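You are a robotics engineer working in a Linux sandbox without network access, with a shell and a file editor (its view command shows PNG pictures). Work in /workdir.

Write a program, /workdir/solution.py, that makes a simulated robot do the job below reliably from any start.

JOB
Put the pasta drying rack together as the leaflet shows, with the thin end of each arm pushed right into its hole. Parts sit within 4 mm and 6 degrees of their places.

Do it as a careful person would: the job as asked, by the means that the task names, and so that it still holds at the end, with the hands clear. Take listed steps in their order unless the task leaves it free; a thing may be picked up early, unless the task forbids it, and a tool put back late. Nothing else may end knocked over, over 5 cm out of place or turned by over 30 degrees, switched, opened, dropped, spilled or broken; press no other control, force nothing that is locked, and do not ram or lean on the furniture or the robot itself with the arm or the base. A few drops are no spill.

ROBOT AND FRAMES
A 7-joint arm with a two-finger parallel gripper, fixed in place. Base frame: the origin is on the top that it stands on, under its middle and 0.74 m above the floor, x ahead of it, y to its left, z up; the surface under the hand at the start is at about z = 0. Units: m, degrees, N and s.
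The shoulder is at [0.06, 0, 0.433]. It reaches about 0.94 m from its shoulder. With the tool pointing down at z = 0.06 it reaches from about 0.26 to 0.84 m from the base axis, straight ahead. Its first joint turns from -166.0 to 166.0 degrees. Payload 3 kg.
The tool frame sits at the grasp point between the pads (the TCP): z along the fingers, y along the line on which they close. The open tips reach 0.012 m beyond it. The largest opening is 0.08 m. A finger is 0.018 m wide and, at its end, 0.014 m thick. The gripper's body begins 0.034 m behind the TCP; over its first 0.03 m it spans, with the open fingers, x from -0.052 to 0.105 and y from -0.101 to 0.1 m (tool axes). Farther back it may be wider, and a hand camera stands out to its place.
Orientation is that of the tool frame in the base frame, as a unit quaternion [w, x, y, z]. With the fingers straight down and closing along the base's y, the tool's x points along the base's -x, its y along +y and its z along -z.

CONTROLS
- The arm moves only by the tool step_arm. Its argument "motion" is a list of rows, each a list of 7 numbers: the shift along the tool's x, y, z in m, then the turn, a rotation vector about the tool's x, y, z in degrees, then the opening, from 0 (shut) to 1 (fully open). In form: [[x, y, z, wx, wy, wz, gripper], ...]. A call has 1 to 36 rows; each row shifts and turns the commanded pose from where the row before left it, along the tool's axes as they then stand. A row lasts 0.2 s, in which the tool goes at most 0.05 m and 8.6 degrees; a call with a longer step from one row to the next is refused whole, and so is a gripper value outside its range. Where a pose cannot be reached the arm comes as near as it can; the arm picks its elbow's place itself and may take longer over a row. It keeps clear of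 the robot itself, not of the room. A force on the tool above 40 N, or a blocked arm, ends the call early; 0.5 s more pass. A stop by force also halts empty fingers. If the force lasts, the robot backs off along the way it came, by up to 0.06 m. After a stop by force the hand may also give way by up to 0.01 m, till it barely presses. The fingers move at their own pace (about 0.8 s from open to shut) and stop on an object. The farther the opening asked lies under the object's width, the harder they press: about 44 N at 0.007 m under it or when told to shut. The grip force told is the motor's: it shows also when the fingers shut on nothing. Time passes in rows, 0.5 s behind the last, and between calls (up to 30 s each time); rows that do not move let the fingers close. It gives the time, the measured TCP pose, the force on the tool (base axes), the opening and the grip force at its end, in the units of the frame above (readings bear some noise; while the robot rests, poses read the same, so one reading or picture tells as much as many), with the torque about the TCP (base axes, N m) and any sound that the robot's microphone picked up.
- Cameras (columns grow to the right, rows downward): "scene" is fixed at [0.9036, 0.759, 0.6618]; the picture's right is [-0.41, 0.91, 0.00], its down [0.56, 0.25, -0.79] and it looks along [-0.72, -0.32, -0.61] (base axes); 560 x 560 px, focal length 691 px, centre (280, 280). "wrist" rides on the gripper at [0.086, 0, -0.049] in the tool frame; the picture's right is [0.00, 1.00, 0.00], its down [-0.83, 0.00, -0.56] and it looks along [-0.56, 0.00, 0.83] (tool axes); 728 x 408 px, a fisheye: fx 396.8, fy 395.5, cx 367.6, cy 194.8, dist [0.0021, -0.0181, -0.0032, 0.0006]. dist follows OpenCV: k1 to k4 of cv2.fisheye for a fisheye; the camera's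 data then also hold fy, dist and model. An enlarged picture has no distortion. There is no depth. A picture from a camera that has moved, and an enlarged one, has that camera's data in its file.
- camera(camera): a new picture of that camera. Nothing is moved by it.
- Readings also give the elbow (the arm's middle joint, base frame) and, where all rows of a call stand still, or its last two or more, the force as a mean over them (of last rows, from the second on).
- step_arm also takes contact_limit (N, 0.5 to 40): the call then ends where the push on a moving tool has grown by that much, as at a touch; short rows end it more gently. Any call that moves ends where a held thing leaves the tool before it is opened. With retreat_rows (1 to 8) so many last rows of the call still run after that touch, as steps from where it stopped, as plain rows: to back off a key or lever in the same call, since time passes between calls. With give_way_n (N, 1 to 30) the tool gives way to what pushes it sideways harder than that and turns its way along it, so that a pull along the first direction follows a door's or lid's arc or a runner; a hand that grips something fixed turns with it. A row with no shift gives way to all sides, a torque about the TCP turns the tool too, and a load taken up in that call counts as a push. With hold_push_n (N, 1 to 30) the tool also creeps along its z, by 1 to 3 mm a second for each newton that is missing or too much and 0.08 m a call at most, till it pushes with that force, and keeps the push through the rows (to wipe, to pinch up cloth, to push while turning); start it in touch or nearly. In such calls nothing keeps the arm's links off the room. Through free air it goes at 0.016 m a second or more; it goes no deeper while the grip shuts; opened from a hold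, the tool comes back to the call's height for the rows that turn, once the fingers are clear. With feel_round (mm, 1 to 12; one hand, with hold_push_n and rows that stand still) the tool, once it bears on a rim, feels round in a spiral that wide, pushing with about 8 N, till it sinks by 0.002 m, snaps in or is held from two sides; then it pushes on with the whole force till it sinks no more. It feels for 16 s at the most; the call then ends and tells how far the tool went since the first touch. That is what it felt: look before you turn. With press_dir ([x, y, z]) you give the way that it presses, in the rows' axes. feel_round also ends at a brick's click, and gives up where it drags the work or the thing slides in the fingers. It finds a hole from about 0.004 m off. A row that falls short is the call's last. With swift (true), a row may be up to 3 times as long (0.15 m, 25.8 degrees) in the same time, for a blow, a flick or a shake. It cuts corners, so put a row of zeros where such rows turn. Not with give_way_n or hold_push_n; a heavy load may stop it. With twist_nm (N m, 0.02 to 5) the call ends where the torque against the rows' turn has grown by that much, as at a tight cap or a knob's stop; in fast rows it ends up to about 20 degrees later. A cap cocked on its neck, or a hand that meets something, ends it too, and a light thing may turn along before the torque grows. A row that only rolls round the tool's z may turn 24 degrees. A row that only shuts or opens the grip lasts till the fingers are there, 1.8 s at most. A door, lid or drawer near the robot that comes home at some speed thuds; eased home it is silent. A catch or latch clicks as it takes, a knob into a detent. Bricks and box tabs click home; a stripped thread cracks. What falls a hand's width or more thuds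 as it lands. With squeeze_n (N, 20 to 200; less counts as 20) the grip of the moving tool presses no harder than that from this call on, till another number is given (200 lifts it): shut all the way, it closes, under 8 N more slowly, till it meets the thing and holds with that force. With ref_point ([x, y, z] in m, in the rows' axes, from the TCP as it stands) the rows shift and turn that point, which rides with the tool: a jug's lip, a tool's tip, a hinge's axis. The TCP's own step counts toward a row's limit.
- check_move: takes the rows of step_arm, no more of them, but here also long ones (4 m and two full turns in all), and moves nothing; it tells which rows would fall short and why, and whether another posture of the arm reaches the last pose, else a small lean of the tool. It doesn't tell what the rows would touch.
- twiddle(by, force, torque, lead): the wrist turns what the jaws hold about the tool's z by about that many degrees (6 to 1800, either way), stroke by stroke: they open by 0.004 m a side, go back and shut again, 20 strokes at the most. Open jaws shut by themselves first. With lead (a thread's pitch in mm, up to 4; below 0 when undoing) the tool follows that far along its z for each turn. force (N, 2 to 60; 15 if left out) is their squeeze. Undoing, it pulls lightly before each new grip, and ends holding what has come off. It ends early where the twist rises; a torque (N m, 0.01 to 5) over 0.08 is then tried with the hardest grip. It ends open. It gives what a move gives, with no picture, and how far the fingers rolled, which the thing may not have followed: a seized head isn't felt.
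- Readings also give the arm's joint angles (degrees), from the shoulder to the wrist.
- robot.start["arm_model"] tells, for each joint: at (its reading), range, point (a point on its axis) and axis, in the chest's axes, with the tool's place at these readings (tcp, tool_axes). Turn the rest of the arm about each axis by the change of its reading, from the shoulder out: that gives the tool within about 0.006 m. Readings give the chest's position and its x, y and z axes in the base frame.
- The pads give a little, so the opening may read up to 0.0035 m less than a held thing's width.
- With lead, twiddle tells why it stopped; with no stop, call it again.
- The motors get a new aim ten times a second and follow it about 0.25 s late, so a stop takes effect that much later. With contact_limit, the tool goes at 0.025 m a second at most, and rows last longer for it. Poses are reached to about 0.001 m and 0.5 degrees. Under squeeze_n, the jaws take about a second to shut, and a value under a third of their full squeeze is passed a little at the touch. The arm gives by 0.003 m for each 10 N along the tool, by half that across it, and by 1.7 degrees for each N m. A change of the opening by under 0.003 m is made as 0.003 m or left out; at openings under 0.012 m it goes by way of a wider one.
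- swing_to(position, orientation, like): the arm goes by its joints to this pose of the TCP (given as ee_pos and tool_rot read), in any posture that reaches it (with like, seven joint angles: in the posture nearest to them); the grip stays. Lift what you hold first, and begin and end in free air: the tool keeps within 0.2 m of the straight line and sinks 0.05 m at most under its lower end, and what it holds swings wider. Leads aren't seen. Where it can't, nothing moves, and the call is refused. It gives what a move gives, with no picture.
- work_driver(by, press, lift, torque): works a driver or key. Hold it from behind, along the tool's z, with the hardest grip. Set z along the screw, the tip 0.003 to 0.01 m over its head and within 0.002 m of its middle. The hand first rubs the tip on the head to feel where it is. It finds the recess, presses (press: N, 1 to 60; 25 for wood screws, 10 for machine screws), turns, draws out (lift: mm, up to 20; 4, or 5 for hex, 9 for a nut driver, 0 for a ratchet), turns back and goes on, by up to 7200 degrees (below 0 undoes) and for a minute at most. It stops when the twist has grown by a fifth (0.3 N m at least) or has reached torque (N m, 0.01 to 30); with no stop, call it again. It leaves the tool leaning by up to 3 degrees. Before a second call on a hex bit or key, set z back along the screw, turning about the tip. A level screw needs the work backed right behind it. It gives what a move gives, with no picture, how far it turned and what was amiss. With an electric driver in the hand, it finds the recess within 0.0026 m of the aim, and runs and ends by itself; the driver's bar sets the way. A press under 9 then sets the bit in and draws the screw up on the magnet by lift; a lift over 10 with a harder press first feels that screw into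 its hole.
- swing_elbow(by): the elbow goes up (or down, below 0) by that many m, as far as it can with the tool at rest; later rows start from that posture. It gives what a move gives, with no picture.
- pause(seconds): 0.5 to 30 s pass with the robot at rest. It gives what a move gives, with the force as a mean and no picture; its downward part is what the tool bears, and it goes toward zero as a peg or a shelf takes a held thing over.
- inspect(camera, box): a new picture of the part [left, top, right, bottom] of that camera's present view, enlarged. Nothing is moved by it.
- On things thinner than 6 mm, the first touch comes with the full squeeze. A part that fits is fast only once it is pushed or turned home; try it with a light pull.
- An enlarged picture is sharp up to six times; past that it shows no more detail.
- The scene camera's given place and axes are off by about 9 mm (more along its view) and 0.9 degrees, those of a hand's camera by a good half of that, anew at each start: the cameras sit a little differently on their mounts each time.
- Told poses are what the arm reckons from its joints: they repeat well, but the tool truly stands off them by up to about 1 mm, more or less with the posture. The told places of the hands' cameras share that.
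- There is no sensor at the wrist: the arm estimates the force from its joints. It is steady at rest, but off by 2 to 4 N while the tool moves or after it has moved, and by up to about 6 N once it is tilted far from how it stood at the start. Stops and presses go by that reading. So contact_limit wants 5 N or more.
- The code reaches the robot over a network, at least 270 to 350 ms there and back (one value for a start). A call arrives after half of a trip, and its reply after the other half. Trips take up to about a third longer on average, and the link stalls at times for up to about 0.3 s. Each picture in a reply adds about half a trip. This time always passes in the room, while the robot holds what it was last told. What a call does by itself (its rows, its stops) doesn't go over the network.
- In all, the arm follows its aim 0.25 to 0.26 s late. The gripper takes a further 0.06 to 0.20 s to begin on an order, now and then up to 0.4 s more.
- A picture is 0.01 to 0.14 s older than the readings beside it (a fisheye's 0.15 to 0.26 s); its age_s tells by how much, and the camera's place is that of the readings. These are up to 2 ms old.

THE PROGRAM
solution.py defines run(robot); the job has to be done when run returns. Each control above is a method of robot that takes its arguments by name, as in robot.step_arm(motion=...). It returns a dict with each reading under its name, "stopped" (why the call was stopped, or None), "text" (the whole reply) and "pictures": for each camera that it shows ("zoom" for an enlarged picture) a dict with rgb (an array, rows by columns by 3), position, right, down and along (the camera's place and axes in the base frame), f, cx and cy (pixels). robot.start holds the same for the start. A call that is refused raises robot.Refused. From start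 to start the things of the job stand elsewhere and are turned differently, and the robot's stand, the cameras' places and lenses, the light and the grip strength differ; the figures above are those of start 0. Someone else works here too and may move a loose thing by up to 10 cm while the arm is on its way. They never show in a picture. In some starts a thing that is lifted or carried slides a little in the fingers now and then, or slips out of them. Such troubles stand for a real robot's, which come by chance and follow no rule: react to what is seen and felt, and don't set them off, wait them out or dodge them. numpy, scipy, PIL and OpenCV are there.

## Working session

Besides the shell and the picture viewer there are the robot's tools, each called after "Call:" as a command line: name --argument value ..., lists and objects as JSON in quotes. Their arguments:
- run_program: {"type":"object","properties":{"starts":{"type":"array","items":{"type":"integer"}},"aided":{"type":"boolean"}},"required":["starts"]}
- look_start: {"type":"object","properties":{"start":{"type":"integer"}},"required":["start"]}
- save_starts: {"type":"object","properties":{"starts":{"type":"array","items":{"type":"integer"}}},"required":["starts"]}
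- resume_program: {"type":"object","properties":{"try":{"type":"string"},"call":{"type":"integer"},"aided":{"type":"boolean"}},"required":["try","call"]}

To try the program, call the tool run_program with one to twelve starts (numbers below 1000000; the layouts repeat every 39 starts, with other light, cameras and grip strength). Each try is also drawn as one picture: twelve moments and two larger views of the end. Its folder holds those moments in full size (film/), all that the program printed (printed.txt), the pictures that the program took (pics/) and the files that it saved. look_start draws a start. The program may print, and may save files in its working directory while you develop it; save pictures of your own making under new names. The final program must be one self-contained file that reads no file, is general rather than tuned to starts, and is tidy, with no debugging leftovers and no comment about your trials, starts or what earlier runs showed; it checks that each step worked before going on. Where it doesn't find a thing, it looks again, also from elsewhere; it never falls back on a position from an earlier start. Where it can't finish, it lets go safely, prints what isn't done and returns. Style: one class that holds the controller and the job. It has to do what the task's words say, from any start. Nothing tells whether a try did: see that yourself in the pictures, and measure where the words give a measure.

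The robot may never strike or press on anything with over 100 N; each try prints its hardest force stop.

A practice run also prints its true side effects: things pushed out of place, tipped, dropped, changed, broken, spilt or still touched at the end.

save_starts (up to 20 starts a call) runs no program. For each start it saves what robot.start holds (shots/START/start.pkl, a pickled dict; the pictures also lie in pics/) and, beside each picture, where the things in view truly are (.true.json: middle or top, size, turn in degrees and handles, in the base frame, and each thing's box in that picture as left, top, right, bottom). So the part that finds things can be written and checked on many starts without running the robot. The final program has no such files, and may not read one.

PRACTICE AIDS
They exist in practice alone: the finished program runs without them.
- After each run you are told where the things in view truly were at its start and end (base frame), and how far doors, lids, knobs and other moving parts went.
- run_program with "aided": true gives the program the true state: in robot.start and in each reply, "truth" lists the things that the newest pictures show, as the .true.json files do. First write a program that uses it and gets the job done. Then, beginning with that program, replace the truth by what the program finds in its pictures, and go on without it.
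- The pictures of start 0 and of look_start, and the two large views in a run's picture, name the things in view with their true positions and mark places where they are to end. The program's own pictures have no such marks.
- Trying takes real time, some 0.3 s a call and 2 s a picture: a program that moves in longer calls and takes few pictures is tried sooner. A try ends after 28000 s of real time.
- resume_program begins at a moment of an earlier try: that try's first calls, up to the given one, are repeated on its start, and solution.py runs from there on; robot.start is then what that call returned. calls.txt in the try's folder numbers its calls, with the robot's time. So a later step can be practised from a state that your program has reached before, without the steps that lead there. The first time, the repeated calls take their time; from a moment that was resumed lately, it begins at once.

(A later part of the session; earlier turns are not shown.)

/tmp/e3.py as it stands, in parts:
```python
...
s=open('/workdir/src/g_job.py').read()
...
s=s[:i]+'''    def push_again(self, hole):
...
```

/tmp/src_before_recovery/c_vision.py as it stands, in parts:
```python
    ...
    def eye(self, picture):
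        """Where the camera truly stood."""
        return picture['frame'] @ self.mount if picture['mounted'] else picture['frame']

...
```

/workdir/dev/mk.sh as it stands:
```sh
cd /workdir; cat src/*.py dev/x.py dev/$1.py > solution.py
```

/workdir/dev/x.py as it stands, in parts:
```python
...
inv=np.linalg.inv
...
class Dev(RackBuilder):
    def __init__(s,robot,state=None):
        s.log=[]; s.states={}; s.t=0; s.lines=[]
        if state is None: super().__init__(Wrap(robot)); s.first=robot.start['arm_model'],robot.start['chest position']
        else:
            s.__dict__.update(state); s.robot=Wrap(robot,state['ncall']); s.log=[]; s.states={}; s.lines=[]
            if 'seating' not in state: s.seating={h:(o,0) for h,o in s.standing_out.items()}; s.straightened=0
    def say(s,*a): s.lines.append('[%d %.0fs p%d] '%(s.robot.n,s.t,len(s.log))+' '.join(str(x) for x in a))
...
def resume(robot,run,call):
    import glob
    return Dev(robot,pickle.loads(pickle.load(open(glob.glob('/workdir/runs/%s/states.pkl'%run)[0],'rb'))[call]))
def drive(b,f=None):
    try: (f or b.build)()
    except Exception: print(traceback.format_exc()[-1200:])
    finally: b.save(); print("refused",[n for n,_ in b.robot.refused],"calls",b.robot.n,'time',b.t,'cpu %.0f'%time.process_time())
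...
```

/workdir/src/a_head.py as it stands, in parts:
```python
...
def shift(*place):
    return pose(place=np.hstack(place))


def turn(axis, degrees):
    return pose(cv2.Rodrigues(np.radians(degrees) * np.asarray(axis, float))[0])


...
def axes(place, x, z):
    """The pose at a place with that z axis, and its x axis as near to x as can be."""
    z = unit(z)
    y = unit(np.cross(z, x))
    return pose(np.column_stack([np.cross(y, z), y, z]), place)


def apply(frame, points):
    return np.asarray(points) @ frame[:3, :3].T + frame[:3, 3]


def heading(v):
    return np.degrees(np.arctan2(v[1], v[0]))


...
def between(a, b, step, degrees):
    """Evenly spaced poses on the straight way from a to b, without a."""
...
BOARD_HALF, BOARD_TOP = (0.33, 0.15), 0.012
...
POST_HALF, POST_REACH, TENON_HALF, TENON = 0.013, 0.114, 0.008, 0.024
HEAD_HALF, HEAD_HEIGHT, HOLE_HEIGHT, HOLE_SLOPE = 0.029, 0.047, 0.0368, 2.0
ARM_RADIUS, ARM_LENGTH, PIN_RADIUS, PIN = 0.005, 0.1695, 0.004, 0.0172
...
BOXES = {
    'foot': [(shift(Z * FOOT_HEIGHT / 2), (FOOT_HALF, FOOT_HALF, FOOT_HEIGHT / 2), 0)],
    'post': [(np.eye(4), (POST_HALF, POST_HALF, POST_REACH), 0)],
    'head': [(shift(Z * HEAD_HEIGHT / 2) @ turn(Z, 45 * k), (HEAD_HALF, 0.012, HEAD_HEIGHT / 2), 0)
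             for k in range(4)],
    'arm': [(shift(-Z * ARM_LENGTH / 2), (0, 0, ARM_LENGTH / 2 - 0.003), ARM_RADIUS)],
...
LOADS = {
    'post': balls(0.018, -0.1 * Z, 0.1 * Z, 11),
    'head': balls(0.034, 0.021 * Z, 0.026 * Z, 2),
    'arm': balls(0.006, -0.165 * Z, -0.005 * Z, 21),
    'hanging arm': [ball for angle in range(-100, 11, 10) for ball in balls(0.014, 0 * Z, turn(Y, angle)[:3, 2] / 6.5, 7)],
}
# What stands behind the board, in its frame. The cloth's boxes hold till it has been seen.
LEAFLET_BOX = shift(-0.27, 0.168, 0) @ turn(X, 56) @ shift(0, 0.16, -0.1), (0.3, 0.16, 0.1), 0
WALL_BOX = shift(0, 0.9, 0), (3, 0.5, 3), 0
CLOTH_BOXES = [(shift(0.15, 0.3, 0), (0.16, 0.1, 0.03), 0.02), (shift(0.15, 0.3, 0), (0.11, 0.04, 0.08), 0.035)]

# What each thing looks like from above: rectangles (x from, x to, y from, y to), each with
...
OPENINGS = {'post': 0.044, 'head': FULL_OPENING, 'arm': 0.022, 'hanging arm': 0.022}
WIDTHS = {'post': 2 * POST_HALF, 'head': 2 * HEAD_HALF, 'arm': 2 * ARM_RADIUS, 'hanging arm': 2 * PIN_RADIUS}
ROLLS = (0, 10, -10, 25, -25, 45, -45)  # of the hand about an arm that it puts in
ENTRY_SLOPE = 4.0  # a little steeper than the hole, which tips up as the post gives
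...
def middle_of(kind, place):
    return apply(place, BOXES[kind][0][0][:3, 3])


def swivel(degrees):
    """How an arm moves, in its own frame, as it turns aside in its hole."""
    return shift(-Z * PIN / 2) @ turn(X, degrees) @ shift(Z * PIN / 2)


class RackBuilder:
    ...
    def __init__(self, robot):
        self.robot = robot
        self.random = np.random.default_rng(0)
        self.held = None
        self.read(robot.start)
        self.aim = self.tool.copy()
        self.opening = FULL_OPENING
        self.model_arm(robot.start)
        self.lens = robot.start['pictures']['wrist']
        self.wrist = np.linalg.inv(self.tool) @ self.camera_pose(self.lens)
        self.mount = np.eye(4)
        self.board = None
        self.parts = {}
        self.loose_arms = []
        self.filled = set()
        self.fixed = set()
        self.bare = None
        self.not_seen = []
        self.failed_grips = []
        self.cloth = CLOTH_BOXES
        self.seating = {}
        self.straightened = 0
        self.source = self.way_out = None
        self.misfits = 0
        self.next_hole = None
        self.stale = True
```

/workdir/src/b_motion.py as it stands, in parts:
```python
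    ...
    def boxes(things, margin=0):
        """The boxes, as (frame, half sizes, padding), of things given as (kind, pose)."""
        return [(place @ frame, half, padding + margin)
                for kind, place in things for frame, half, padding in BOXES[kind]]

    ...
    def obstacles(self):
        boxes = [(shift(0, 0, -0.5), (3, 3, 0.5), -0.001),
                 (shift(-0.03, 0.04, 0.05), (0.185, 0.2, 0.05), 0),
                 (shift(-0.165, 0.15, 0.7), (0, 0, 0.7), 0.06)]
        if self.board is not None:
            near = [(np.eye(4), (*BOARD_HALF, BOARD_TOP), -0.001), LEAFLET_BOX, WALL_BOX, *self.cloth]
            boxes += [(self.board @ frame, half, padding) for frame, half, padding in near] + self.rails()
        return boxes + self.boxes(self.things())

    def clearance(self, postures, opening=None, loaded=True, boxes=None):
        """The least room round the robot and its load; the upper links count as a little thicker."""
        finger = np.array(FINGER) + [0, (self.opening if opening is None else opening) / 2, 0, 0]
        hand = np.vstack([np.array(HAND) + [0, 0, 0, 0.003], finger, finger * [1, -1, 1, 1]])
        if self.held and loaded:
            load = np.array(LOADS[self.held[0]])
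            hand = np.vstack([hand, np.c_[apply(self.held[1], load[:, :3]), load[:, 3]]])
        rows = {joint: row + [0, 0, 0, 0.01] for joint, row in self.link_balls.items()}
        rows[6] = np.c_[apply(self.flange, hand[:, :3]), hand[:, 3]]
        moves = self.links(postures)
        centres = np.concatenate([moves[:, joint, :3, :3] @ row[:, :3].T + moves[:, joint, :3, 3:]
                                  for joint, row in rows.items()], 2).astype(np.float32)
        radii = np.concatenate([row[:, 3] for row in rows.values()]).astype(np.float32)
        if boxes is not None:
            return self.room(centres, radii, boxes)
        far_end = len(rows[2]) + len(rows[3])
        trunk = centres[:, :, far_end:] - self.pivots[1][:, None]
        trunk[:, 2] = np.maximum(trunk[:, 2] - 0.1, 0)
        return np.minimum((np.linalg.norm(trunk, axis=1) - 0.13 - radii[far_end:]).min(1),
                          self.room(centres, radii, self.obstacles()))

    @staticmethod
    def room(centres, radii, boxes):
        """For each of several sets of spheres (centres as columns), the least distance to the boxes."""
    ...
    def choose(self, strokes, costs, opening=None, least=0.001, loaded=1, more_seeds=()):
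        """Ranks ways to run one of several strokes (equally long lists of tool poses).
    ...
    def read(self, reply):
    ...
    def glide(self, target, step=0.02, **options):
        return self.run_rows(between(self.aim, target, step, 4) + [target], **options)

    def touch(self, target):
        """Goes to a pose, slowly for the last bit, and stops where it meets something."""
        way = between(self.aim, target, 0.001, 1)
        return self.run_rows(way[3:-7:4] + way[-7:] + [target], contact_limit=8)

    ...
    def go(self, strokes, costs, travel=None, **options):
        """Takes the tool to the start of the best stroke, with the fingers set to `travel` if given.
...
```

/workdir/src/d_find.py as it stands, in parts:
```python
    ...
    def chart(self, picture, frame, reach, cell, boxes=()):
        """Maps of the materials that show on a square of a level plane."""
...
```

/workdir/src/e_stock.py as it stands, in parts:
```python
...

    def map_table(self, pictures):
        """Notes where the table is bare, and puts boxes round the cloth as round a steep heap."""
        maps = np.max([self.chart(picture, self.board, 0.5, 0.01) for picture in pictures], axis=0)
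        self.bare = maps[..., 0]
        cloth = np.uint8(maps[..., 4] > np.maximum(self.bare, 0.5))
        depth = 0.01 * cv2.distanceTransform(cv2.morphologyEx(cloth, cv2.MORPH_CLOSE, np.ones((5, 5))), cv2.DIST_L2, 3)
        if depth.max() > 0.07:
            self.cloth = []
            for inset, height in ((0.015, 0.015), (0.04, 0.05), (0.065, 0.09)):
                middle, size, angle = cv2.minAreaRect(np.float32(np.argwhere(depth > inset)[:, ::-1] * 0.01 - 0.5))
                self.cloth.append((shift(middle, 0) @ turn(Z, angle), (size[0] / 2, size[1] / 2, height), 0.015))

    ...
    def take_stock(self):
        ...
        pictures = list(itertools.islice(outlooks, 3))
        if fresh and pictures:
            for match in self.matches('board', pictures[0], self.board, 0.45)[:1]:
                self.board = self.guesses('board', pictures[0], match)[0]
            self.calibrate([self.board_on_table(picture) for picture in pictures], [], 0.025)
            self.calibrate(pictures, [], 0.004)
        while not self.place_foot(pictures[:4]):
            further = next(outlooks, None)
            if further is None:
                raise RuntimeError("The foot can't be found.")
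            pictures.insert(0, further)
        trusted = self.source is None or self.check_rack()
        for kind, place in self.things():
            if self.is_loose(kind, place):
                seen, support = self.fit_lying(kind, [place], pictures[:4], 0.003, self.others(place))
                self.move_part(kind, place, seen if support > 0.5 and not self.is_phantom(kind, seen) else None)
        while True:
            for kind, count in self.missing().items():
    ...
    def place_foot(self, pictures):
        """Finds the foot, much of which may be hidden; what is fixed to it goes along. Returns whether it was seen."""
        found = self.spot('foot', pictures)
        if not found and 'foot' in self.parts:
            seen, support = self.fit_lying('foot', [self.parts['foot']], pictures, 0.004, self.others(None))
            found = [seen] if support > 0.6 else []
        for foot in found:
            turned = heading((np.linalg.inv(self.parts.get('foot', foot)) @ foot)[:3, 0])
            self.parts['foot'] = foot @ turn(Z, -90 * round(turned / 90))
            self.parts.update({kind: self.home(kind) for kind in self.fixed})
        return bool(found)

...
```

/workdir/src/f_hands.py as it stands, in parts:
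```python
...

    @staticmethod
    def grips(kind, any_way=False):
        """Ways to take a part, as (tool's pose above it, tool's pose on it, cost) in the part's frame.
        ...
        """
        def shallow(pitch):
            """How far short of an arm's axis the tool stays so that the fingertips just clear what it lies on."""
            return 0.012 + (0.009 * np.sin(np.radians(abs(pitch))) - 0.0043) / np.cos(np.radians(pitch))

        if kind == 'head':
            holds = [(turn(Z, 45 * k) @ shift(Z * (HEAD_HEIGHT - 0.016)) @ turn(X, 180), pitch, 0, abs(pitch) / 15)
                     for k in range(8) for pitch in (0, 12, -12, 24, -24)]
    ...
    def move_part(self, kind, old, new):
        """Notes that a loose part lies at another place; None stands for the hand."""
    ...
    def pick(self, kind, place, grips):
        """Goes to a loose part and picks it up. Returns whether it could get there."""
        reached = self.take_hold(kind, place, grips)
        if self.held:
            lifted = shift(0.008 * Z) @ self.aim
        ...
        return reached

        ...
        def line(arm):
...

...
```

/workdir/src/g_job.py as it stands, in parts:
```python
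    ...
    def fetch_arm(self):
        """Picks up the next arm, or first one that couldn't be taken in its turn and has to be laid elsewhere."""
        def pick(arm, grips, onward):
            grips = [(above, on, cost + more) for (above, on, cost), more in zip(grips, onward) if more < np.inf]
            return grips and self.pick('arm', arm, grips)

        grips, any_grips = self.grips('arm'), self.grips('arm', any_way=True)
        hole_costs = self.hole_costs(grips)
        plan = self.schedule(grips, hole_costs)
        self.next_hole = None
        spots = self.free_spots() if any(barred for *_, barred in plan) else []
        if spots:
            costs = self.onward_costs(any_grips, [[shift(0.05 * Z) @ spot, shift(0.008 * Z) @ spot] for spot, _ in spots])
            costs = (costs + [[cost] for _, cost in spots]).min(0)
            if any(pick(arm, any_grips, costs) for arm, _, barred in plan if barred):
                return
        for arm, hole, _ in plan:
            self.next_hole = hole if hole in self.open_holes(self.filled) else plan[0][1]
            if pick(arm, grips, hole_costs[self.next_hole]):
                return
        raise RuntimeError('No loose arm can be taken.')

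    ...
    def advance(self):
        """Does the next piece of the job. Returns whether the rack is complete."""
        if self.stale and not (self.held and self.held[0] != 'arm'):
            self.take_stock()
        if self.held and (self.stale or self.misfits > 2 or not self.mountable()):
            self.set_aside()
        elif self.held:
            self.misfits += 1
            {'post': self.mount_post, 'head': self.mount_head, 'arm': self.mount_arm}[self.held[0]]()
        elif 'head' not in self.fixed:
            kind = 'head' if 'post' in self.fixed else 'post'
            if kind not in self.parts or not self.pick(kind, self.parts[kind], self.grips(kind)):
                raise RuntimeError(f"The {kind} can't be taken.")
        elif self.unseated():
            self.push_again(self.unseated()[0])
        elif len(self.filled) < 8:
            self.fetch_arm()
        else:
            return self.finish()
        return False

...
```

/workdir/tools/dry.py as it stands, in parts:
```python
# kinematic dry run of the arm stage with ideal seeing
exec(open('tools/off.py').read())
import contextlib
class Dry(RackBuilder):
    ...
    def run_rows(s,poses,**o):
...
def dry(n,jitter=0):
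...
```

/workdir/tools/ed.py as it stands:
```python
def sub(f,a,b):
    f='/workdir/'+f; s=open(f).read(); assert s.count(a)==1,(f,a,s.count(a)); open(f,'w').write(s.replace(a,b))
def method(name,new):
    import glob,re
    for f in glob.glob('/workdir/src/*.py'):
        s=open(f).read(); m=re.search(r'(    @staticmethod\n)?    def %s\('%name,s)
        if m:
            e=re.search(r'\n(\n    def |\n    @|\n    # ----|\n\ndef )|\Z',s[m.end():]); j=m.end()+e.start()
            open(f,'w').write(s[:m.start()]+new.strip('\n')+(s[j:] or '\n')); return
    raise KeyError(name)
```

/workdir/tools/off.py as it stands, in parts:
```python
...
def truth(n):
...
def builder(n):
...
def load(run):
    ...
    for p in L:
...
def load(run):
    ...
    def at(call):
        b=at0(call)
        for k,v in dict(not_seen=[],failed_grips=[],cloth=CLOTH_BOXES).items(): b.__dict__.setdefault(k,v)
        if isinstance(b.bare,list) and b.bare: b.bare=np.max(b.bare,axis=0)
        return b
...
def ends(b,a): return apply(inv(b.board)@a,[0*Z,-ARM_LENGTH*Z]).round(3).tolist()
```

```bash
cd /workdir && cat > /tmp/e2.py <<'E'
exec(open('tools/ed.py').read())
sub('src/e_stock.py',"found = [seen] if support > 0.6 else []","found = [seen] if support > 0.55 else []")
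sub('src/e_stock.py','''            if further is None:
                raise RuntimeError("The foot can't be found.")''','''            if further is None and self.held:
                return
            if further is None:
                raise RuntimeError("The foot can't be found.")''')
method('map_table','''
    def map_table(self, pictures):
        """Notes where the table is bare, and how far each place is from the cloth."""
        maps = np.max([self.chart(picture, self.board, 0.5, 0.01) for picture in pictures], axis=0)
        self.bare = maps[..., 0]
        cloth = np.uint8(maps[..., 4] > np.maximum(self.bare, 0.5))
        cloth = cv2.morphologyEx(cloth, cv2.MORPH_CLOSE, np.ones((5, 5)))
        inside, outside = (0.01 * cv2.distanceTransform(side, cv2.DIST_L2, 3) for side in (cloth, 1 - cloth))
        if inside.max() > 0.07:
            self.off_cloth = outside - inside
''')
sub('src/a_head.py','''# What stands behind the board, in its frame. The cloth's boxes hold till it has been seen.''','''# What stands behind the board, in its frame. The cloth's box holds till the cloth has been seen;
# from then on it counts as a heap, given as (distance in from its outline, height).''')
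sub('src/a_head.py','''CLOTH_BOXES = [(shift(0.15, 0.3, 0), (0.16, 0.1, 0.03), 0.02), (shift(0.15, 0.3, 0), (0.11, 0.04, 0.08), 0.035)]''',
'''CLOTH_BOXES = [(shift(0.15, 0.3, 0), (0.16, 0.1, 0.03), 0.02), (shift(0.15, 0.3, 0), (0.11, 0.04, 0.08), 0.035)]
HEAP = (0, 0.02), (0.025, 0.045), (0.05, 0.075)''')
sub('src/a_head.py',"        self.cloth = CLOTH_BOXES\n","        self.off_cloth = None\n")
sub('src/b_motion.py','''            near = [(np.eye(4), (*BOARD_HALF, BOARD_TOP), -0.001), LEAFLET_BOX, WALL_BOX, *self.cloth]
''','''            near = [(np.eye(4), (*BOARD_HALF, BOARD_TOP), -0.001), LEAFLET_BOX, WALL_BOX]
            near += CLOTH_BOXES if self.off_cloth is None else []
''')
sub('src/b_motion.py','''        return np.minimum((np.linalg.norm(trunk, axis=1) - 0.13 - radii[far_end:]).min(1),
                          self.room(centres, radii, self.obstacles()))
''','''        return np.min([(np.linalg.norm(trunk, axis=1) - 0.13 - radii[far_end:]).min(1),
                       self.room(centres, radii, self.obstacles()), self.room_over_cloth(centres, radii)], axis=0)

    def room_over_cloth(self, centres, radii):
        if self.off_cloth is None:
            return np.full(len(centres), np.inf)
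        x, y, z = apply(np.linalg.inv(self.board).astype(np.float32), centres.transpose(0, 2, 1)).transpose(2, 0, 1)
        off = self.off_cloth[tuple(np.clip(np.array([y, x]) / 0.01 + 50.5, 0, 100).astype(int))]
        return np.min([(np.hypot(np.maximum(off + inset, 0), np.maximum(z - height, 0)) - radii).min(1)
                       for inset, height in HEAP], axis=0)
''')
sub('tools/off.py',"cloth=CLOTH_BOXES","off_cloth=None")
sub('dev/x.py',"            if 'seating' not in state:","            s.__dict__.setdefault('off_cloth',None)\n            if 'seating' not in state:")
E
python /tmp/e2.py; cat > /tmp/t1.py <<'E'
exec(open('tools/off.py').read())
L,at=load('039_start96'); b=at(248); print(b.filled, ends(b,b.loose_arms[0]))
b.map_table(L[62:65]); arm=b.loose_arms[0]
im=np.dstack([b.bare*255,(b.off_cloth<0)*120+(b.off_cloth<-0.025)*60+(b.off_cloth<-0.05)*60,0*b.bare]).astype(np.uint8); im=cv2.resize(im,None,fx=8,fy=8,interpolation=0)
e=(np.array(ends(b,arm))[:,:2]/0.01+50.5)*8; cv2.line(im,tuple(e[0].astype(int)),tuple(e[1].astype(int)),(0,200,255),4); cv2.imwrite('out/a.png',im[::-1])
for anyw in (False,True):
    g=b.grips('arm',anyw)
    for op in (0.022,0.016):
        t=time.time(); r=b.choose([[arm@a,arm@o] for a,o,_ in g],[c for *_,c in g],op)
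        print(anyw,op,len(r),[ (g[n][1][:3,3].round(3).tolist(),g[n][1][:3,2].round(2).tolist(),round(c,1)) for n,_,c in r[:2]],time.time()-t)
E
python /tmp/t1.py
```

```text
{0, 1, 2, 3, 4, 5, 6} [[0.255, 0.23, 0.005], [0.106, 0.149, 0.005]]Traceback (most recent call last):
  File "/tmp/t1.py", line 4, in <module>
    im=np.dstack([b.bare*255,(b.off_cloth<0)*120+(b.off_cloth<-0.025)*60+(b.off_cloth<-0.05)*60,0*b.bare]).astype(np.uint8); im=cv2.resize(im,None,fx=8,fy=8,interpolation=0)
                              ^^^^^^^^^^^^^
TypeError: '<' not supported between instances of 'NoneType' and 'int'
```

View /workdir/out/a.png

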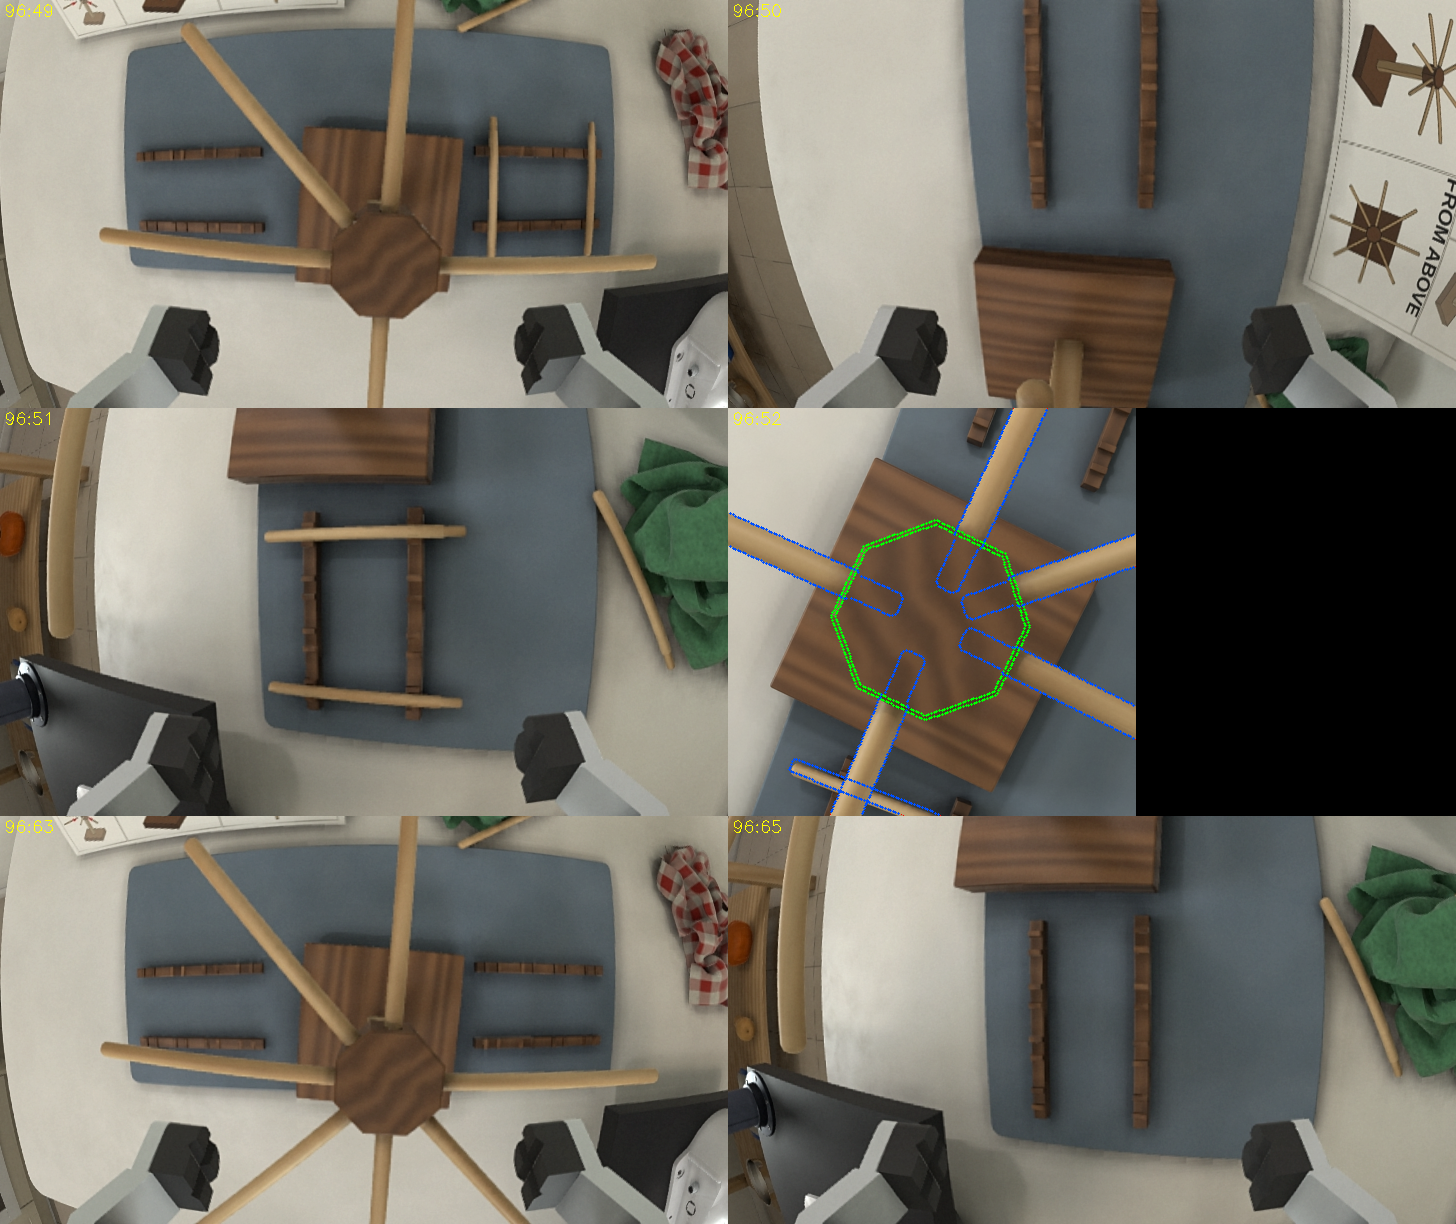

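```bash
cd /workdir && sed -i 's/L\[62:65\]/L[1:4]/' /tmp/t1.py && python /tmp/t1.py; python - <<'E'
exec(open('/workdir/tools/off.py').read())
for d in sorted(glob.glob('/workdir/runs/03[89]_*')):
    S=pickle.load(open(d+'/states.pkl','rb')); ks=sorted(S); s=pickle.loads(S[ks[1]]); print(d[-7:],len(s['cloth']),end='; ')
E
```

```text
{0, 1, 2, 3, 4, 5, 6} [[0.255, 0.23, 0.005], [0.106, 0.149, 0.005]]
False 0.022 0 [] 0.34983110427856445
False 0.016 0 [] 0.3507823944091797
True 0.022 0 [] 0.8547420501708984
True 0.016 0 [] 0.9196662902832031
start86 3; start87 3; start88 3; start89 3; start90 3; start91 3; start92 3; start93 3; start94 3; start95 3; start96 3; start97 3; tart100 3; tart101 3; tart102 3; tart103 3; tart104 3; tart105 3; tart106 3; tart107 3; tart108 3; start96 3; start98 3; start99 3; 
```

View /workdir/out/a.png

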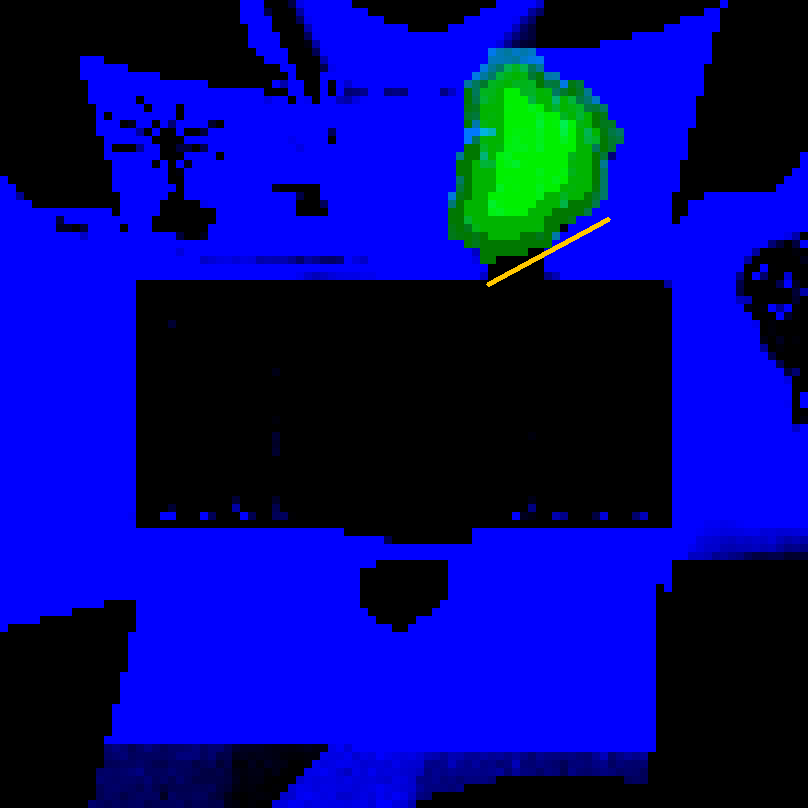

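```bash
cd /workdir && cat > /tmp/e3.py <<'E'
exec(open('tools/ed.py').read())
method('room_over_cloth','''
    def room_over_cloth(self, centres, radii):
        """Like room. The fingers have to stay off the cloth; brushing its soft top counts as a very tight way."""
        if self.off_cloth is None:
            return np.full(len(centres), np.inf)
        x, y, z = apply(np.linalg.inv(self.board).astype(np.float32), centres.transpose(0, 2, 1)).transpose(2, 0, 1)
        off = self.off_cloth[tuple(np.clip(np.array([y, x]) / 0.01 + 50.5, 0, 100).astype(int))]
        hem, *top = ((np.hypot(np.maximum(off + inset, 0), np.maximum(z - height, 0)) - radii).min(1)
                     for inset, height in HEAP)
        return np.minimum(hem, np.maximum(np.min(top, axis=0), 0.0016))
''')
sub('src/a_head.py',"HEAP = (0, 0.02), (0.025, 0.045), (0.05, 0.075)","HEAP = (0.005, 0.025), (0.015, 0.05), (0.04, 0.085)")
E
python /tmp/e3.py; python /tmp/t1.py; cat > dev/g1.py <<'E'
def run(robot):
    b=resume(robot,'039_start96',237)
    L=pickle.load(open('/workdir/runs/039_start96/log.pkl','rb'))[1:4]
    for p in L: p['rgb']=cv2.imdecode(p['jpg'],1); p['smooth']=cv2.GaussianBlur(p['rgb'].astype(np.float32),(0,0),0.8)
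    b.map_table(L); drive(b)
E
sh dev/mk.sh g1
```

```text
{0, 1, 2, 3, 4, 5, 6} [[0.255, 0.23, 0.005], [0.106, 0.149, 0.005]]
False 0.022 0 [] 0.36780786514282227
False 0.016 0 [] 0.36569976806640625
True 0.022 0 [] 0.9567787647247314
True 0.016 0 [] 0.8338894844055176
```

```bash
cd /workdir && cat > /tmp/t4.py <<'E'
exec(open('tools/off.py').read())
L,at=load('039_start96'); b=at(248); b.map_table(L[1:4]); arm=b.loose_arms[0]; B=inv(b.board)
for t in np.linspace(0,0.17,9):
    row=[]
    for s in (-0.03,-0.02,-0.01,0,0.01,0.02,0.03):
        x,y,_=apply(B@arm,(0,s,-t)); row.append(b.off_cloth[int(y/0.01+50.5),int(x/0.01+50.5)])
    print(round(t,3),np.round(row,3))
oc=b.off_cloth; b.off_cloth=oc*0+1
g=b.grips('arm',True); r=b.choose([[arm@a,arm@o] for a,o,_ in g],[c for *_,c in g],0.016)
print(sorted({(round(g[n][1][2,3],3),*g[n][1][:3,2].round(2).tolist()) for n,_,c in r}))
E
python /tmp/t4.py
```

```text
0.0 [-0.014  0.01   0.014  0.023  0.037  0.041  0.055]
0.021 [-0.019 -0.01   0.01   0.023  0.033  0.046  0.055]
0.042 [-0.019 -0.01   0.01   0.023  0.033  0.046  0.051]
0.064 [-0.023 -0.01  -0.01   0.014  0.023  0.037  0.041]
0.085 [-0.027 -0.019 -0.01   0.01   0.019  0.033  0.042]
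0.106 [-0.023 -0.014  0.01   0.014  0.027  0.037  0.048]
0.128 [-0.019 -0.01   0.01   0.019  0.029  0.038  0.052]
0.149 [-0.014 -0.01   0.014  0.023  0.037  0.046  0.057]
0.17 [0.01  0.01  0.019 0.029 0.038 0.048 0.061]
[(np.float64(-0.108), -0.98, 0.0, 0.17), (np.float64(-0.107), -0.99, 0.0, 0.14), (np.float64(-0.105), -0.99, 0.0, -0.14), (np.float64(-0.104), -0.98, 0.0, -0.17), (np.float64(-0.1), -0.88, 0.0, -0.47), (np.float64(-0.087), -0.98, 0.0, 0.17), (np.float64(-0.086), -0.99, 0.0, 0.14), (np.float64(-0.084), -0.99, 0.0, -0.14), (np.float64(-0.083), -0.98, 0.0, -0.17), (np.float64(-0.079), -0.88, 0.0, -0.47), (np.float64(-0.072), -0.88, 0.0, 0.47), (np.float64(-0.068), -0.98, 0.0, 0.17), (np.float64(-0.067), -0.99, 0.0, 0.14), (np.float64(-0.065), -0.99, 0.0, -0.14), (np.float64(-0.064), -0.98, 0.0, -0.17), (np.float64(-0.06), -0.88, 0.0, -0.47), (np.float64(-0.056), -0.72, 0.0, -0.69), (np.float64(-0.03), -0.88, 0.0, 0.47), (np.float64(-0.026), -0.98, 0.0, 0.17), (np.float64(-0.025), -0.99, 0.0, 0.14), (np.float64(-0.023), -0.99, 0.0, -0.14), (np.float64(-0.022), -0.98, 0.0, -0.17), (np.float64(-0.018), -0.88, 0.0, -0.47), (np.float64(-0.014), -0.72, 0.0, -0.69)]
```

```bash
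cd /workdir && python - <<'E'
exec(open('tools/ed.py').read())
sub('src/a_head.py',"HEAP = (0.005, 0.025), (0.015, 0.05), (0.04, 0.085)","HEAP = (0.02, 0.02), (0, 0.025), (0.015, 0.05), (0.04, 0.085)")
sub('src/b_motion.py','''"""Like room. The fingers have to stay off the cloth; brushing its soft top counts as a very tight way."""''','''"""Like room. The heap's first level is firm; to brush the soft rest counts as a very tight way."""''')
sub('src/b_motion.py','''        hem, *top = ((np.hypot(np.maximum(off + inset, 0), np.maximum(z - height, 0)) - radii).min(1)
                     for inset, height in HEAP)
        return np.minimum(hem, np.maximum(np.min(top, axis=0), 0.0016))''','''        firm, *soft = ((np.hypot(np.maximum(off + inset, 0), np.maximum(z - height, 0)) - radii).min(1)
                       for inset, height in HEAP)
        return np.minimum(firm, np.maximum(np.min(soft, axis=0), 0.0016))''')
E
python /tmp/t1.py; sh dev/mk.sh g1
```

```text
{0, 1, 2, 3, 4, 5, 6} [[0.255, 0.23, 0.005], [0.106, 0.149, 0.005]]
False 0.022 0 [] 0.3212268352508545
False 0.016 12 [([0.01, 0.0, -0.048], [-0.95, 0.0, 0.31], np.float64(3.7)), ([0.01, 0.0, -0.048], [-0.95, 0.0, 0.31], np.float64(3.7))] 0.21263909339904785
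True 0.022 0 [] 0.5981168746948242
True 0.016 19 [([0.009, 0.0, -0.026], [-0.98, 0.0, 0.17], np.float64(2.4)), ([0.009, 0.0, -0.026], [-0.98, 0.0, 0.17], np.float64(2.4))] 1.1746115684509277
```

Call:
resume_program --try "runs/039_start96" --call 237 --aided true

```text
start 96: the program ran to its end; ended at 794 s after 65 calls; force stops 0; side effects: none; picture: runs/042_start96/film.png
truly, at the start (base frame, m): rack foot middle [0.236, 0.495, 0.029], turned 177.0 degrees; rack post middle [0.405, 0.681, 0.025], turned 3.0 degrees; rack head middle [0.445, 0.368, 0.036], turned -175.0 degrees; rack arm middle [0.255, 0.651, 0.029], turned -179.0 degrees; rack arm middle [0.254, 0.696, 0.029], turned -179.0 degrees; rack arm middle [0.253, 0.741, 0.029], turned -179.0 degrees; rack arm middle [0.252, 0.786, 0.029], turned -179.0 degrees; rack arm middle [0.263, 0.361, 0.029], turned -179.0 degrees; rack arm middle [0.264, 0.316, 0.029], turned -179.0 degrees; rack arm middle [0.265, 0.271, 0.029], turned -179.0 degrees; rack arm middle [0.266, 0.226, 0.029], turned -179.0 degrees; drying rack board middle [0.304, 0.508, 0.014], turned -89.0 degrees
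truly, at the end (base frame, m): rack foot middle [0.236, 0.495, 0.029], turned 177.0 degrees; rack post middle [0.236, 0.495, 0.136], turned 177.0 degrees; rack head middle [0.236, 0.495, 0.25], turned 177.0 degrees; rack arm middle [0.334, 0.49, 0.262], turned -3.0 degrees; rack arm middle [0.241, 0.593, 0.262], turned 87.0 degrees; rack arm middle [0.139, 0.5, 0.262], turned 177.0 degrees; rack arm middle [0.232, 0.397, 0.262], turned -93.0 degrees; rack arm middle [0.17, 0.567, 0.262], turned 133.0 degrees; rack arm middle [0.302, 0.422, 0.262], turned -48.0 degrees; rack arm middle [0.309, 0.561, 0.262], turned 42.0 degrees; rack arm middle [0.163, 0.43, 0.262], turned -139.0 degrees; drying rack board middle [0.304, 0.508, 0.014], turned -89.0 degrees
The rack is put together.
refused [] calls 302 time 793.2 cpu 44
```

```bash
cd /workdir && cat > /tmp/t5.py <<'E'
exec(open('tools/off.py').read())
import os
for d in sorted(glob.glob('runs/0[2-9]*_start*')):
    if not os.path.exists(d+'/states.pkl') or d[5:8] in('033',): continue
    S=pickle.load(open(d+'/states.pkl','rb'))
    if 0 not in S: continue
    out=[]; last={}
    for k in sorted(S):
        s=pickle.loads(S[k])
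        if s.get('board') is None: continue
        B=inv(s['board'])
        for kind in ('foot','post','head'):
            p=s['parts'].get(kind)
            if s['held'] and s['held'][0]==kind: p=s.get('source')
            if p is None or kind in s.get('fixed',()): continue
            p=B@p
            if kind not in last or np.linalg.norm(p[:3,3]-last[kind])>0.008:
                h=round(heading(p[:3,2 if kind=='post' else 0]))
                h=(h+90)%180-90 if kind=='post' else (h+45)%90-45
                usual={'foot':abs(p[0,3])<0.01 and abs(p[1,3]+0.05)<0.01 and abs(h)<4,'post':abs(p[1,3]-0.1)<0.008 and abs(h)<6,'head':abs(p[1,3]-0.1)<0.022}[kind]
                if kind in last or not usual: out.append('%s%s(%d,%d,%d)'%(kind,'*'*(kind in last),*(p[:2,3]*1e3).round(),h))
                last[kind]=p[:3,3]
    if out: print(d[5:],*out)
E
python /tmp/t5.py
```

```text
021_start0 foot(15,-55,3) head*(15,-54,3) foot*(65,-190,3) post*(502,-448,-1)
021_start4 foot(15,-48,-15) head(76,126,35)
022_start39 foot(15,-55,3)
022_start42 head*(68,86,-5)
022_start49 foot(-6,-64,-27)
022_start73 foot(-33,-69,1)
023_start40 head(113,134,13)
023_start44 head(105,128,38)
023_start46 foot(10,-61,4) head(0,125,8)
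023_start50 head(53,130,33)
023_start54 head(172,131,12)
023_start55 head(64,124,-32) post*(-117,67,-1)
029_start46 foot(10,-61,4) head(0,125,5)
029_start54 head(173,130,13)
029_start55 head(62,124,-31) post*(-117,64,-1)
031_start57 foot(11,-68,-5) head(142,138,2)
031_start58 head*(96,87,9)
031_start61 post*(-1,-50,-82) post*(2,-174,-89)
031_start65 foot(-11,-26,10) head(73,136,-3)
031_start67 post*(-115,116,1)
034_start43 foot(15,-48,-15) head(75,126,34)
034_start78 foot(15,-55,3)
034_start79 head(112,134,14)
034_start82 foot(13,-49,-15) head(72,126,36)
034_start83 head(105,128,-5)
034_start85 foot(10,-62,4) head(0,125,8)
038_start87 head*(91,95,-7)
038_start88 foot(-6,-64,-26)
038_start89 head(51,130,30)
038_start93 head(172,131,-32)
038_start94 head(64,124,-31)
038_start96 foot(11,-68,-5) post(-173,125,0) head(143,137,2) foot*(28,-54,-5) post*(-154,128,1) head*(157,137,4) post*(-159,120,1) post*(-159,132,0) post*(-158,120,1) post*(-153,127,1) post*(-159,130,1)
039_start103 head*(133,77,5)
039_start104 foot(-11,-27,10) head(74,136,-3)
039_start107 head*(48,92,-6)
039_start108 foot(-18,-38,4)
039_start96 foot(10,-68,-4) head(140,139,4)
039_start98 post*(-100,77,-1)
```

```bash
cd /workdir && cat > /tmp/t6.py <<'E'
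exec(open('tools/off.py').read())
for n in (0,4,5,9,13,20,22,26,30,33):
    b=builder(n); p0=inv(b.board)@b.parts['post']; row=[]
    for y in (0.1,0.11,0.12,0.13,0.14,0.15):
        ok=''
        for x in (-0.22,-0.12):
            P=b.board@shift(x-p0[0,3],y-p0[1,3],0)@p0; b.parts['post']=P; g=b.grips('post')
            ok+='+' if any(b.choose([[P@a,P@o] for a,o,_ in g],[c for *_,c in g],op) for op in (0.044,0.032)) else '.'
        row.append(ok)
    print(n,p0[:2,3],row)
E
python /tmp/t6.py
```

```text
0 [-0.171  0.105] ['++', '++', '++', '..', '..', '..']
4 [-0.17   0.105] ['++', '++', '++', '..', '..', '..']
5 [-0.17   0.105] ['++', '++', '++', '++', '..', '..']
9 [-0.17   0.106] ['++', '++', '++', '..', '..', '..']
13 [-0.171  0.105] ['++', '++', '++', '++', '..', '..']
20 [-0.17   0.105] ['++', '++', '++', '..', '..', '..']
22 [-0.171  0.106] ['++', '++', '++', '++', '..', '..']
26 [-0.17   0.105] ['++', '++', '++', '++', '++', '++']
30 [-0.171  0.105] ['++', '++', '++', '++', '++', '..']
33 [-0.171  0.105] ['++', '++', '++', '++', '..', '..']
```

```bash
cd /workdir && cat > /tmp/e4.py <<'E'
exec(open('tools/ed.py').read())
sub('src/f_hands.py','''        def shallow(pitch):
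            """How far short of an arm's axis the tool stays so that the fingertips just clear what it lies on."""
            return 0.012 + (0.009 * np.sin(np.radians(abs(pitch))) - 0.0043) / np.cos(np.radians(pitch))

''','')
sub('src/a_head.py','''def swivel(degrees):''','''def shallow(pitch):
    """How far short of an arm's axis the tool stays so that the fingertips just clear what it lies on."""
    return 0.012 + (0.009 * np.sin(np.radians(abs(pitch))) - 0.0043) / np.cos(np.radians(pitch))


def swivel(degrees):''')
sub('src/f_hands.py','''    @staticmethod
    def squared(''','''    def shove(self, kind, place):
        """Pushes a part with the shut fingertips to where it can be gripped. Returns whether there is a way.

        It is pushed from one side, or on one end and a little aside, which draws that end off what it lies along.
        """
        frame, halves, padding = self.boxes([(kind, place)])[0]
        frame, length = (frame, halves[0]) if kind == 'head' else (axes(frame[:3, 3], Z, frame[:3, 2]) @ turn(Y, 90),
                                                                   halves[2] + padding)
        grips, strokes, costs, outcomes = self.grips(kind, any_way=True), [], [], []
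        for way, veer in ((0, 0.025), (0, -0.025), (180, 0.025), (180, -0.025), (90, 0), (270, 0)):
            push, half = frame @ turn(Z, way), length if veer else WIDTHS[kind] / 2
            after = push @ shift(0.05, veer / 2, 0) @ turn(Z, -np.degrees(veer / 2 / half)) @ np.linalg.inv(push) @ place
            self.move_part(kind, place, None)
            body = apply(after @ BOXES[kind][0][0], np.linspace(-Z, Z, 15) * (length - WIDTHS[kind] / 2))
            free = self.room(body.T[None], 0.002, self.obstacles()) > 0
            self.move_part(kind, None, after)
            taken = self.choose([[after @ above, after @ on] for above, on, _ in grips], [cost for *_, cost in grips],
                                OPENINGS[kind]) if free else []
            self.move_part(kind, after, place)
            tips = [(-half - 0.025, veer / 4, 0.055), (-half - 0.025, veer / 4, 0), (-half - 0.012, veer / 4, 0),
                    (0.013 - half, 0.75 * veer, 0), (0.038 - half, 1.25 * veer, 0)]
            for yaw, pitch in itertools.product(range(0, 360, 90), (0, 25, -25, 45) if taken else ()):
                hand = turn(Z, yaw) @ turn(X, 180) @ turn(Y, pitch) @ shift(-(shallow(pitch) + 0.0015) * Z)
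                strokes.append([push @ shift(tip) @ hand for tip in tips])
                costs.append(taken[0][2] + abs(pitch) / 40 + self.random.uniform(0, 1))
                outcomes.append(after)
        self.move_part(kind, place, None)
        number = self.go(strokes, costs, opening=0, travel=0)
        self.move_part(kind, None, place if number is None else outcomes[number])
        if number is not None:
            _, start, near, _, end = strokes[number]
            if self.touch(start):
                self.run_rows(between(start, near, 0.004, 1) + between(near, end, 0.004, 1) + [end], contact_limit=8)
            self.glide(shift(0.055 * Z) @ self.aim)
            self.stale = True
        return number is not None

    @staticmethod
    def squared(''')
sub('src/g_job.py',"if any(pick(arm, any_grips, costs) for arm, _, barred in plan if barred):\n                return",
"if any(pick(arm, any_grips, costs) for arm, _, barred in plan if barred):\n                return\n            if any(self.shove('arm', arm) for arm, _, barred in plan if barred):\n                return")
sub('src/g_job.py','''            if kind not in self.parts or not self.pick(kind, self.parts[kind], self.grips(kind)):
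''','''            place = self.parts.get(kind)
            if place is None or not (self.pick(kind, place, self.grips(kind)) or self.shove(kind, place)):
''')
E
python /tmp/e4.py; cat > /tmp/t7.py <<'E'
exec(open('tools/dry.py').read().split("if __name__")[0])
def trial(n,kind,x,y,z,way,filled=()):
    b=dry(n); b.touch=lambda t:b.run_rows([t])
    if kind=='arm':
        b.filled=set(filled); b.loose_arms=[b.board@shift(x,y,z)@turn(Z,way)@axes(X*ARM_LENGTH/2,Z,X)]; P=b.loose_arms[0]
    else:
        b.board,b.parts,b.loose_arms=truth(n); b.fixed=set()
        P=b.parts[kind]=b.board@shift(x,y,z)@turn(Z,way)@(axes(0*X,Z,X) if kind=='post' else np.eye(4))
    g=b.grips(kind,True); can=any(b.choose([[P@a,P@o] for a,o,_ in g],[c for *_,c in g],op) for op in (OPENINGS[kind],WIDTHS[kind]+0.006))
    if can: return 'G'
    t=time.time(); r=b.shove(kind,P); Q=b.loose_arms[0] if kind=='arm' else b.parts[kind]
    return 'S%s'%((apply(inv(b.board),middle_of(kind,Q))-apply(inv(b.board),middle_of(kind,P)))[:2]*100).round().astype(int) if r else '-'
cases=[('post',-0.17,0.14,0.025,0),('head',-0.1,0.13,0.012,0),('arm',0.1,-0.155,0.005,0),('arm',-0.2,-0.155,0.005,0),('arm',0.21,0.011,0.017,0),('arm',-0.21,-0.079,0.017,0),('arm',0,0.043,0.017,0),('arm',0.093,-0.05,0.017,90),('arm',-0.15,0.14,0.017,0),('arm',0,0.155,0.005,0)]
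for n in map(int,sys.argv[1:]):
    print(n,*[trial(n,*c,filled=(0,2,4,6)) for c in cases],flush=True)
E
export OMP_NUM_THREADS=1; time (python /tmp/t7.py 0 4 5 9 & python /tmp/t7.py 13 20 22 26; wait)
```

```text
0 S[ 5 -1] G S[-5 -1] - - - - - - -
13 S[ 0 -5] G S[-5 -1] S[-5 -1] - - S[5 1] - - -
4 S[ 0 -5] S[5 1] - - - - - - - -
20 S[ 0 -5] S[5 1] - - - - - - - -
5 S[ 0 -5] G S[-5 -1] - - - S[5 1] - - -
22 S[ 0 -5] G S[-5 -1] S[-5 -1] - - - - - -
9 S[ 0 -5] G S[-5 -1] S[-5 -1] - - - - - -
26 S[ 0 -5] G S[-5 -1] S[-5 -1] - - - - - -
real	1m59.088s
user	3m42.548s
sys	0m2.035s
```

```bash
cd /workdir && cat > /tmp/e5.py <<'E'
exec(open('tools/ed.py').read())
method('shove','''
    def pushes(self, kind, place):
        """Ways to push a part, as (the fingertips' poses, the part's pose afterwards).

        It is pushed from one side, or on one end and a little aside, which draws that end off what it lies along.
        """
        frame = axes(middle_of(kind, place), Z, place[:3, 0 if kind == 'head' else 2]) @ turn(Y, 90)
        ways = [(way, WIDTHS[kind] / 2, 0.04, 0) for way in (90, 270)]
        ways += [(way, LENGTHS[kind] / 2, far, side * veer) for way, side, (far, veer) in itertools.product(
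            (0, 180), (1, -1), ((0.05, 0.028), (0.03, 0.022)))]
        for way, half, far, veer in ways:
            push, aside = frame @ turn(Z, way), 0.007 * np.sign(veer)
            tips = [(-0.025, 0, 0.055), (-0.025, 0, 0), (-0.012, 0, 0), (far / 2 - 0.012, veer / 2, 0),
                    (far - 0.012, veer, 0)]
            motion = shift(far, veer / 2, 0) @ turn(Z, -np.degrees(veer / 2 / half))
            yield ([push @ shift(-half, aside, 0) @ shift(tip) for tip in tips],
                   push @ motion @ np.linalg.inv(push) @ place)

    def shove(self, kind, place):
        """Pushes a part with the shut fingertips to where it can be gripped. Returns whether there is a way."""
        self.move_part(kind, place, None)
        grips, load, options = self.grips(kind, any_way=True), np.array(LOADS[kind]), []
        for tips, after in self.pushes(kind, place):
            free = self.room(apply(after, load[:, :3]).T[None], 0.002, self.obstacles()) > 0
            ways = self.choose([[after @ above, after @ on] for above, on, _ in grips] if free else [],
                               [cost for *_, cost in grips], WIDTHS[kind] + 0.006)
            for (*_, cost), yaw, pitch in itertools.product(ways[:1], range(0, 360, 90), (0, 25, -25, 45)):
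                hand = turn(Z, yaw) @ turn(X, 180) @ turn(Y, pitch) @ shift(-(shallow(pitch) + 0.0015) * Z)
                options.append((np.array(tips) @ hand, cost + abs(pitch) / 40 + self.random.uniform(0, 1)))
        number = self.go([stroke for stroke, _ in options], [cost for _, cost in options], opening=0, travel=0)
        self.move_part(kind, None, place)
        if number is None:
            return False
        _, start, near, _, end = options[number][0]
        if self.touch(start):
            self.run_rows(between(start, near, 0.004, 1) + between(near, end, 0.004, 1) + [end], contact_limit=8)
        self.glide(shift(0.055 * Z) @ self.aim)
        self.stale = True
        return True
''')
sub('src/a_head.py',"ROLLS = (0,","LENGTHS = {'post': 2 * POST_REACH, 'head': 2 * HEAD_HALF, 'arm': ARM_LENGTH}\nROLLS = (0,")
E
python /tmp/e5.py; python - <<'E'
s=open('/tmp/t7.py').read()
s=s.replace("b=dry(n); b.touch=lambda t:b.run_rows([t])","b=dry(n); b.pts=[]; b.touch=lambda t:(b.pts.append(t[:3,3]),b.run_rows([t]))[1]")
s=s.replace("((apply(inv(b.board),middle_of(kind,Q))-apply(inv(b.board),middle_of(kind,P)))[:2]*100)","((b.tool[:3,3]-b.pts[0])@b.board[:3,:2]*100)")
open('/tmp/t7.py','w').write(s)
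E
export OMP_NUM_THREADS=1; time (python /tmp/t7.py 0 4 5 9 & python /tmp/t7.py 13 20 22 26; wait)
```

```text
13 S[-6 -3] G S[-6 -3] S[-6 -3] - - S[6 3] - - -
0 S[-6 -3] G S[-6 -3] - - - S[4 2] - S[ 0 -5] -
4 S[-6 -3] S[4 2] - - - - - - - -
20 S[-6 -3] S[4 2] - - S[-4  2] - - S[ 2 -4] - -
5 S[-6 -3] G S[-6 -3] S[-4 -2] - - S[6 3] - - -
22 S[-6 -3] G S[-6 -3] S[-6 -3] - - S[6 3] - - -
9 S[-6 -3] G S[-6 -3] S[-6 -3] - S[4 2] S[6 3] - - -
26 S[-6 -3] G S[-6 -3] S[-6 -3] - - - - - -
real	2m58.189s
user	5m35.511s
sys	0m2.204s
```

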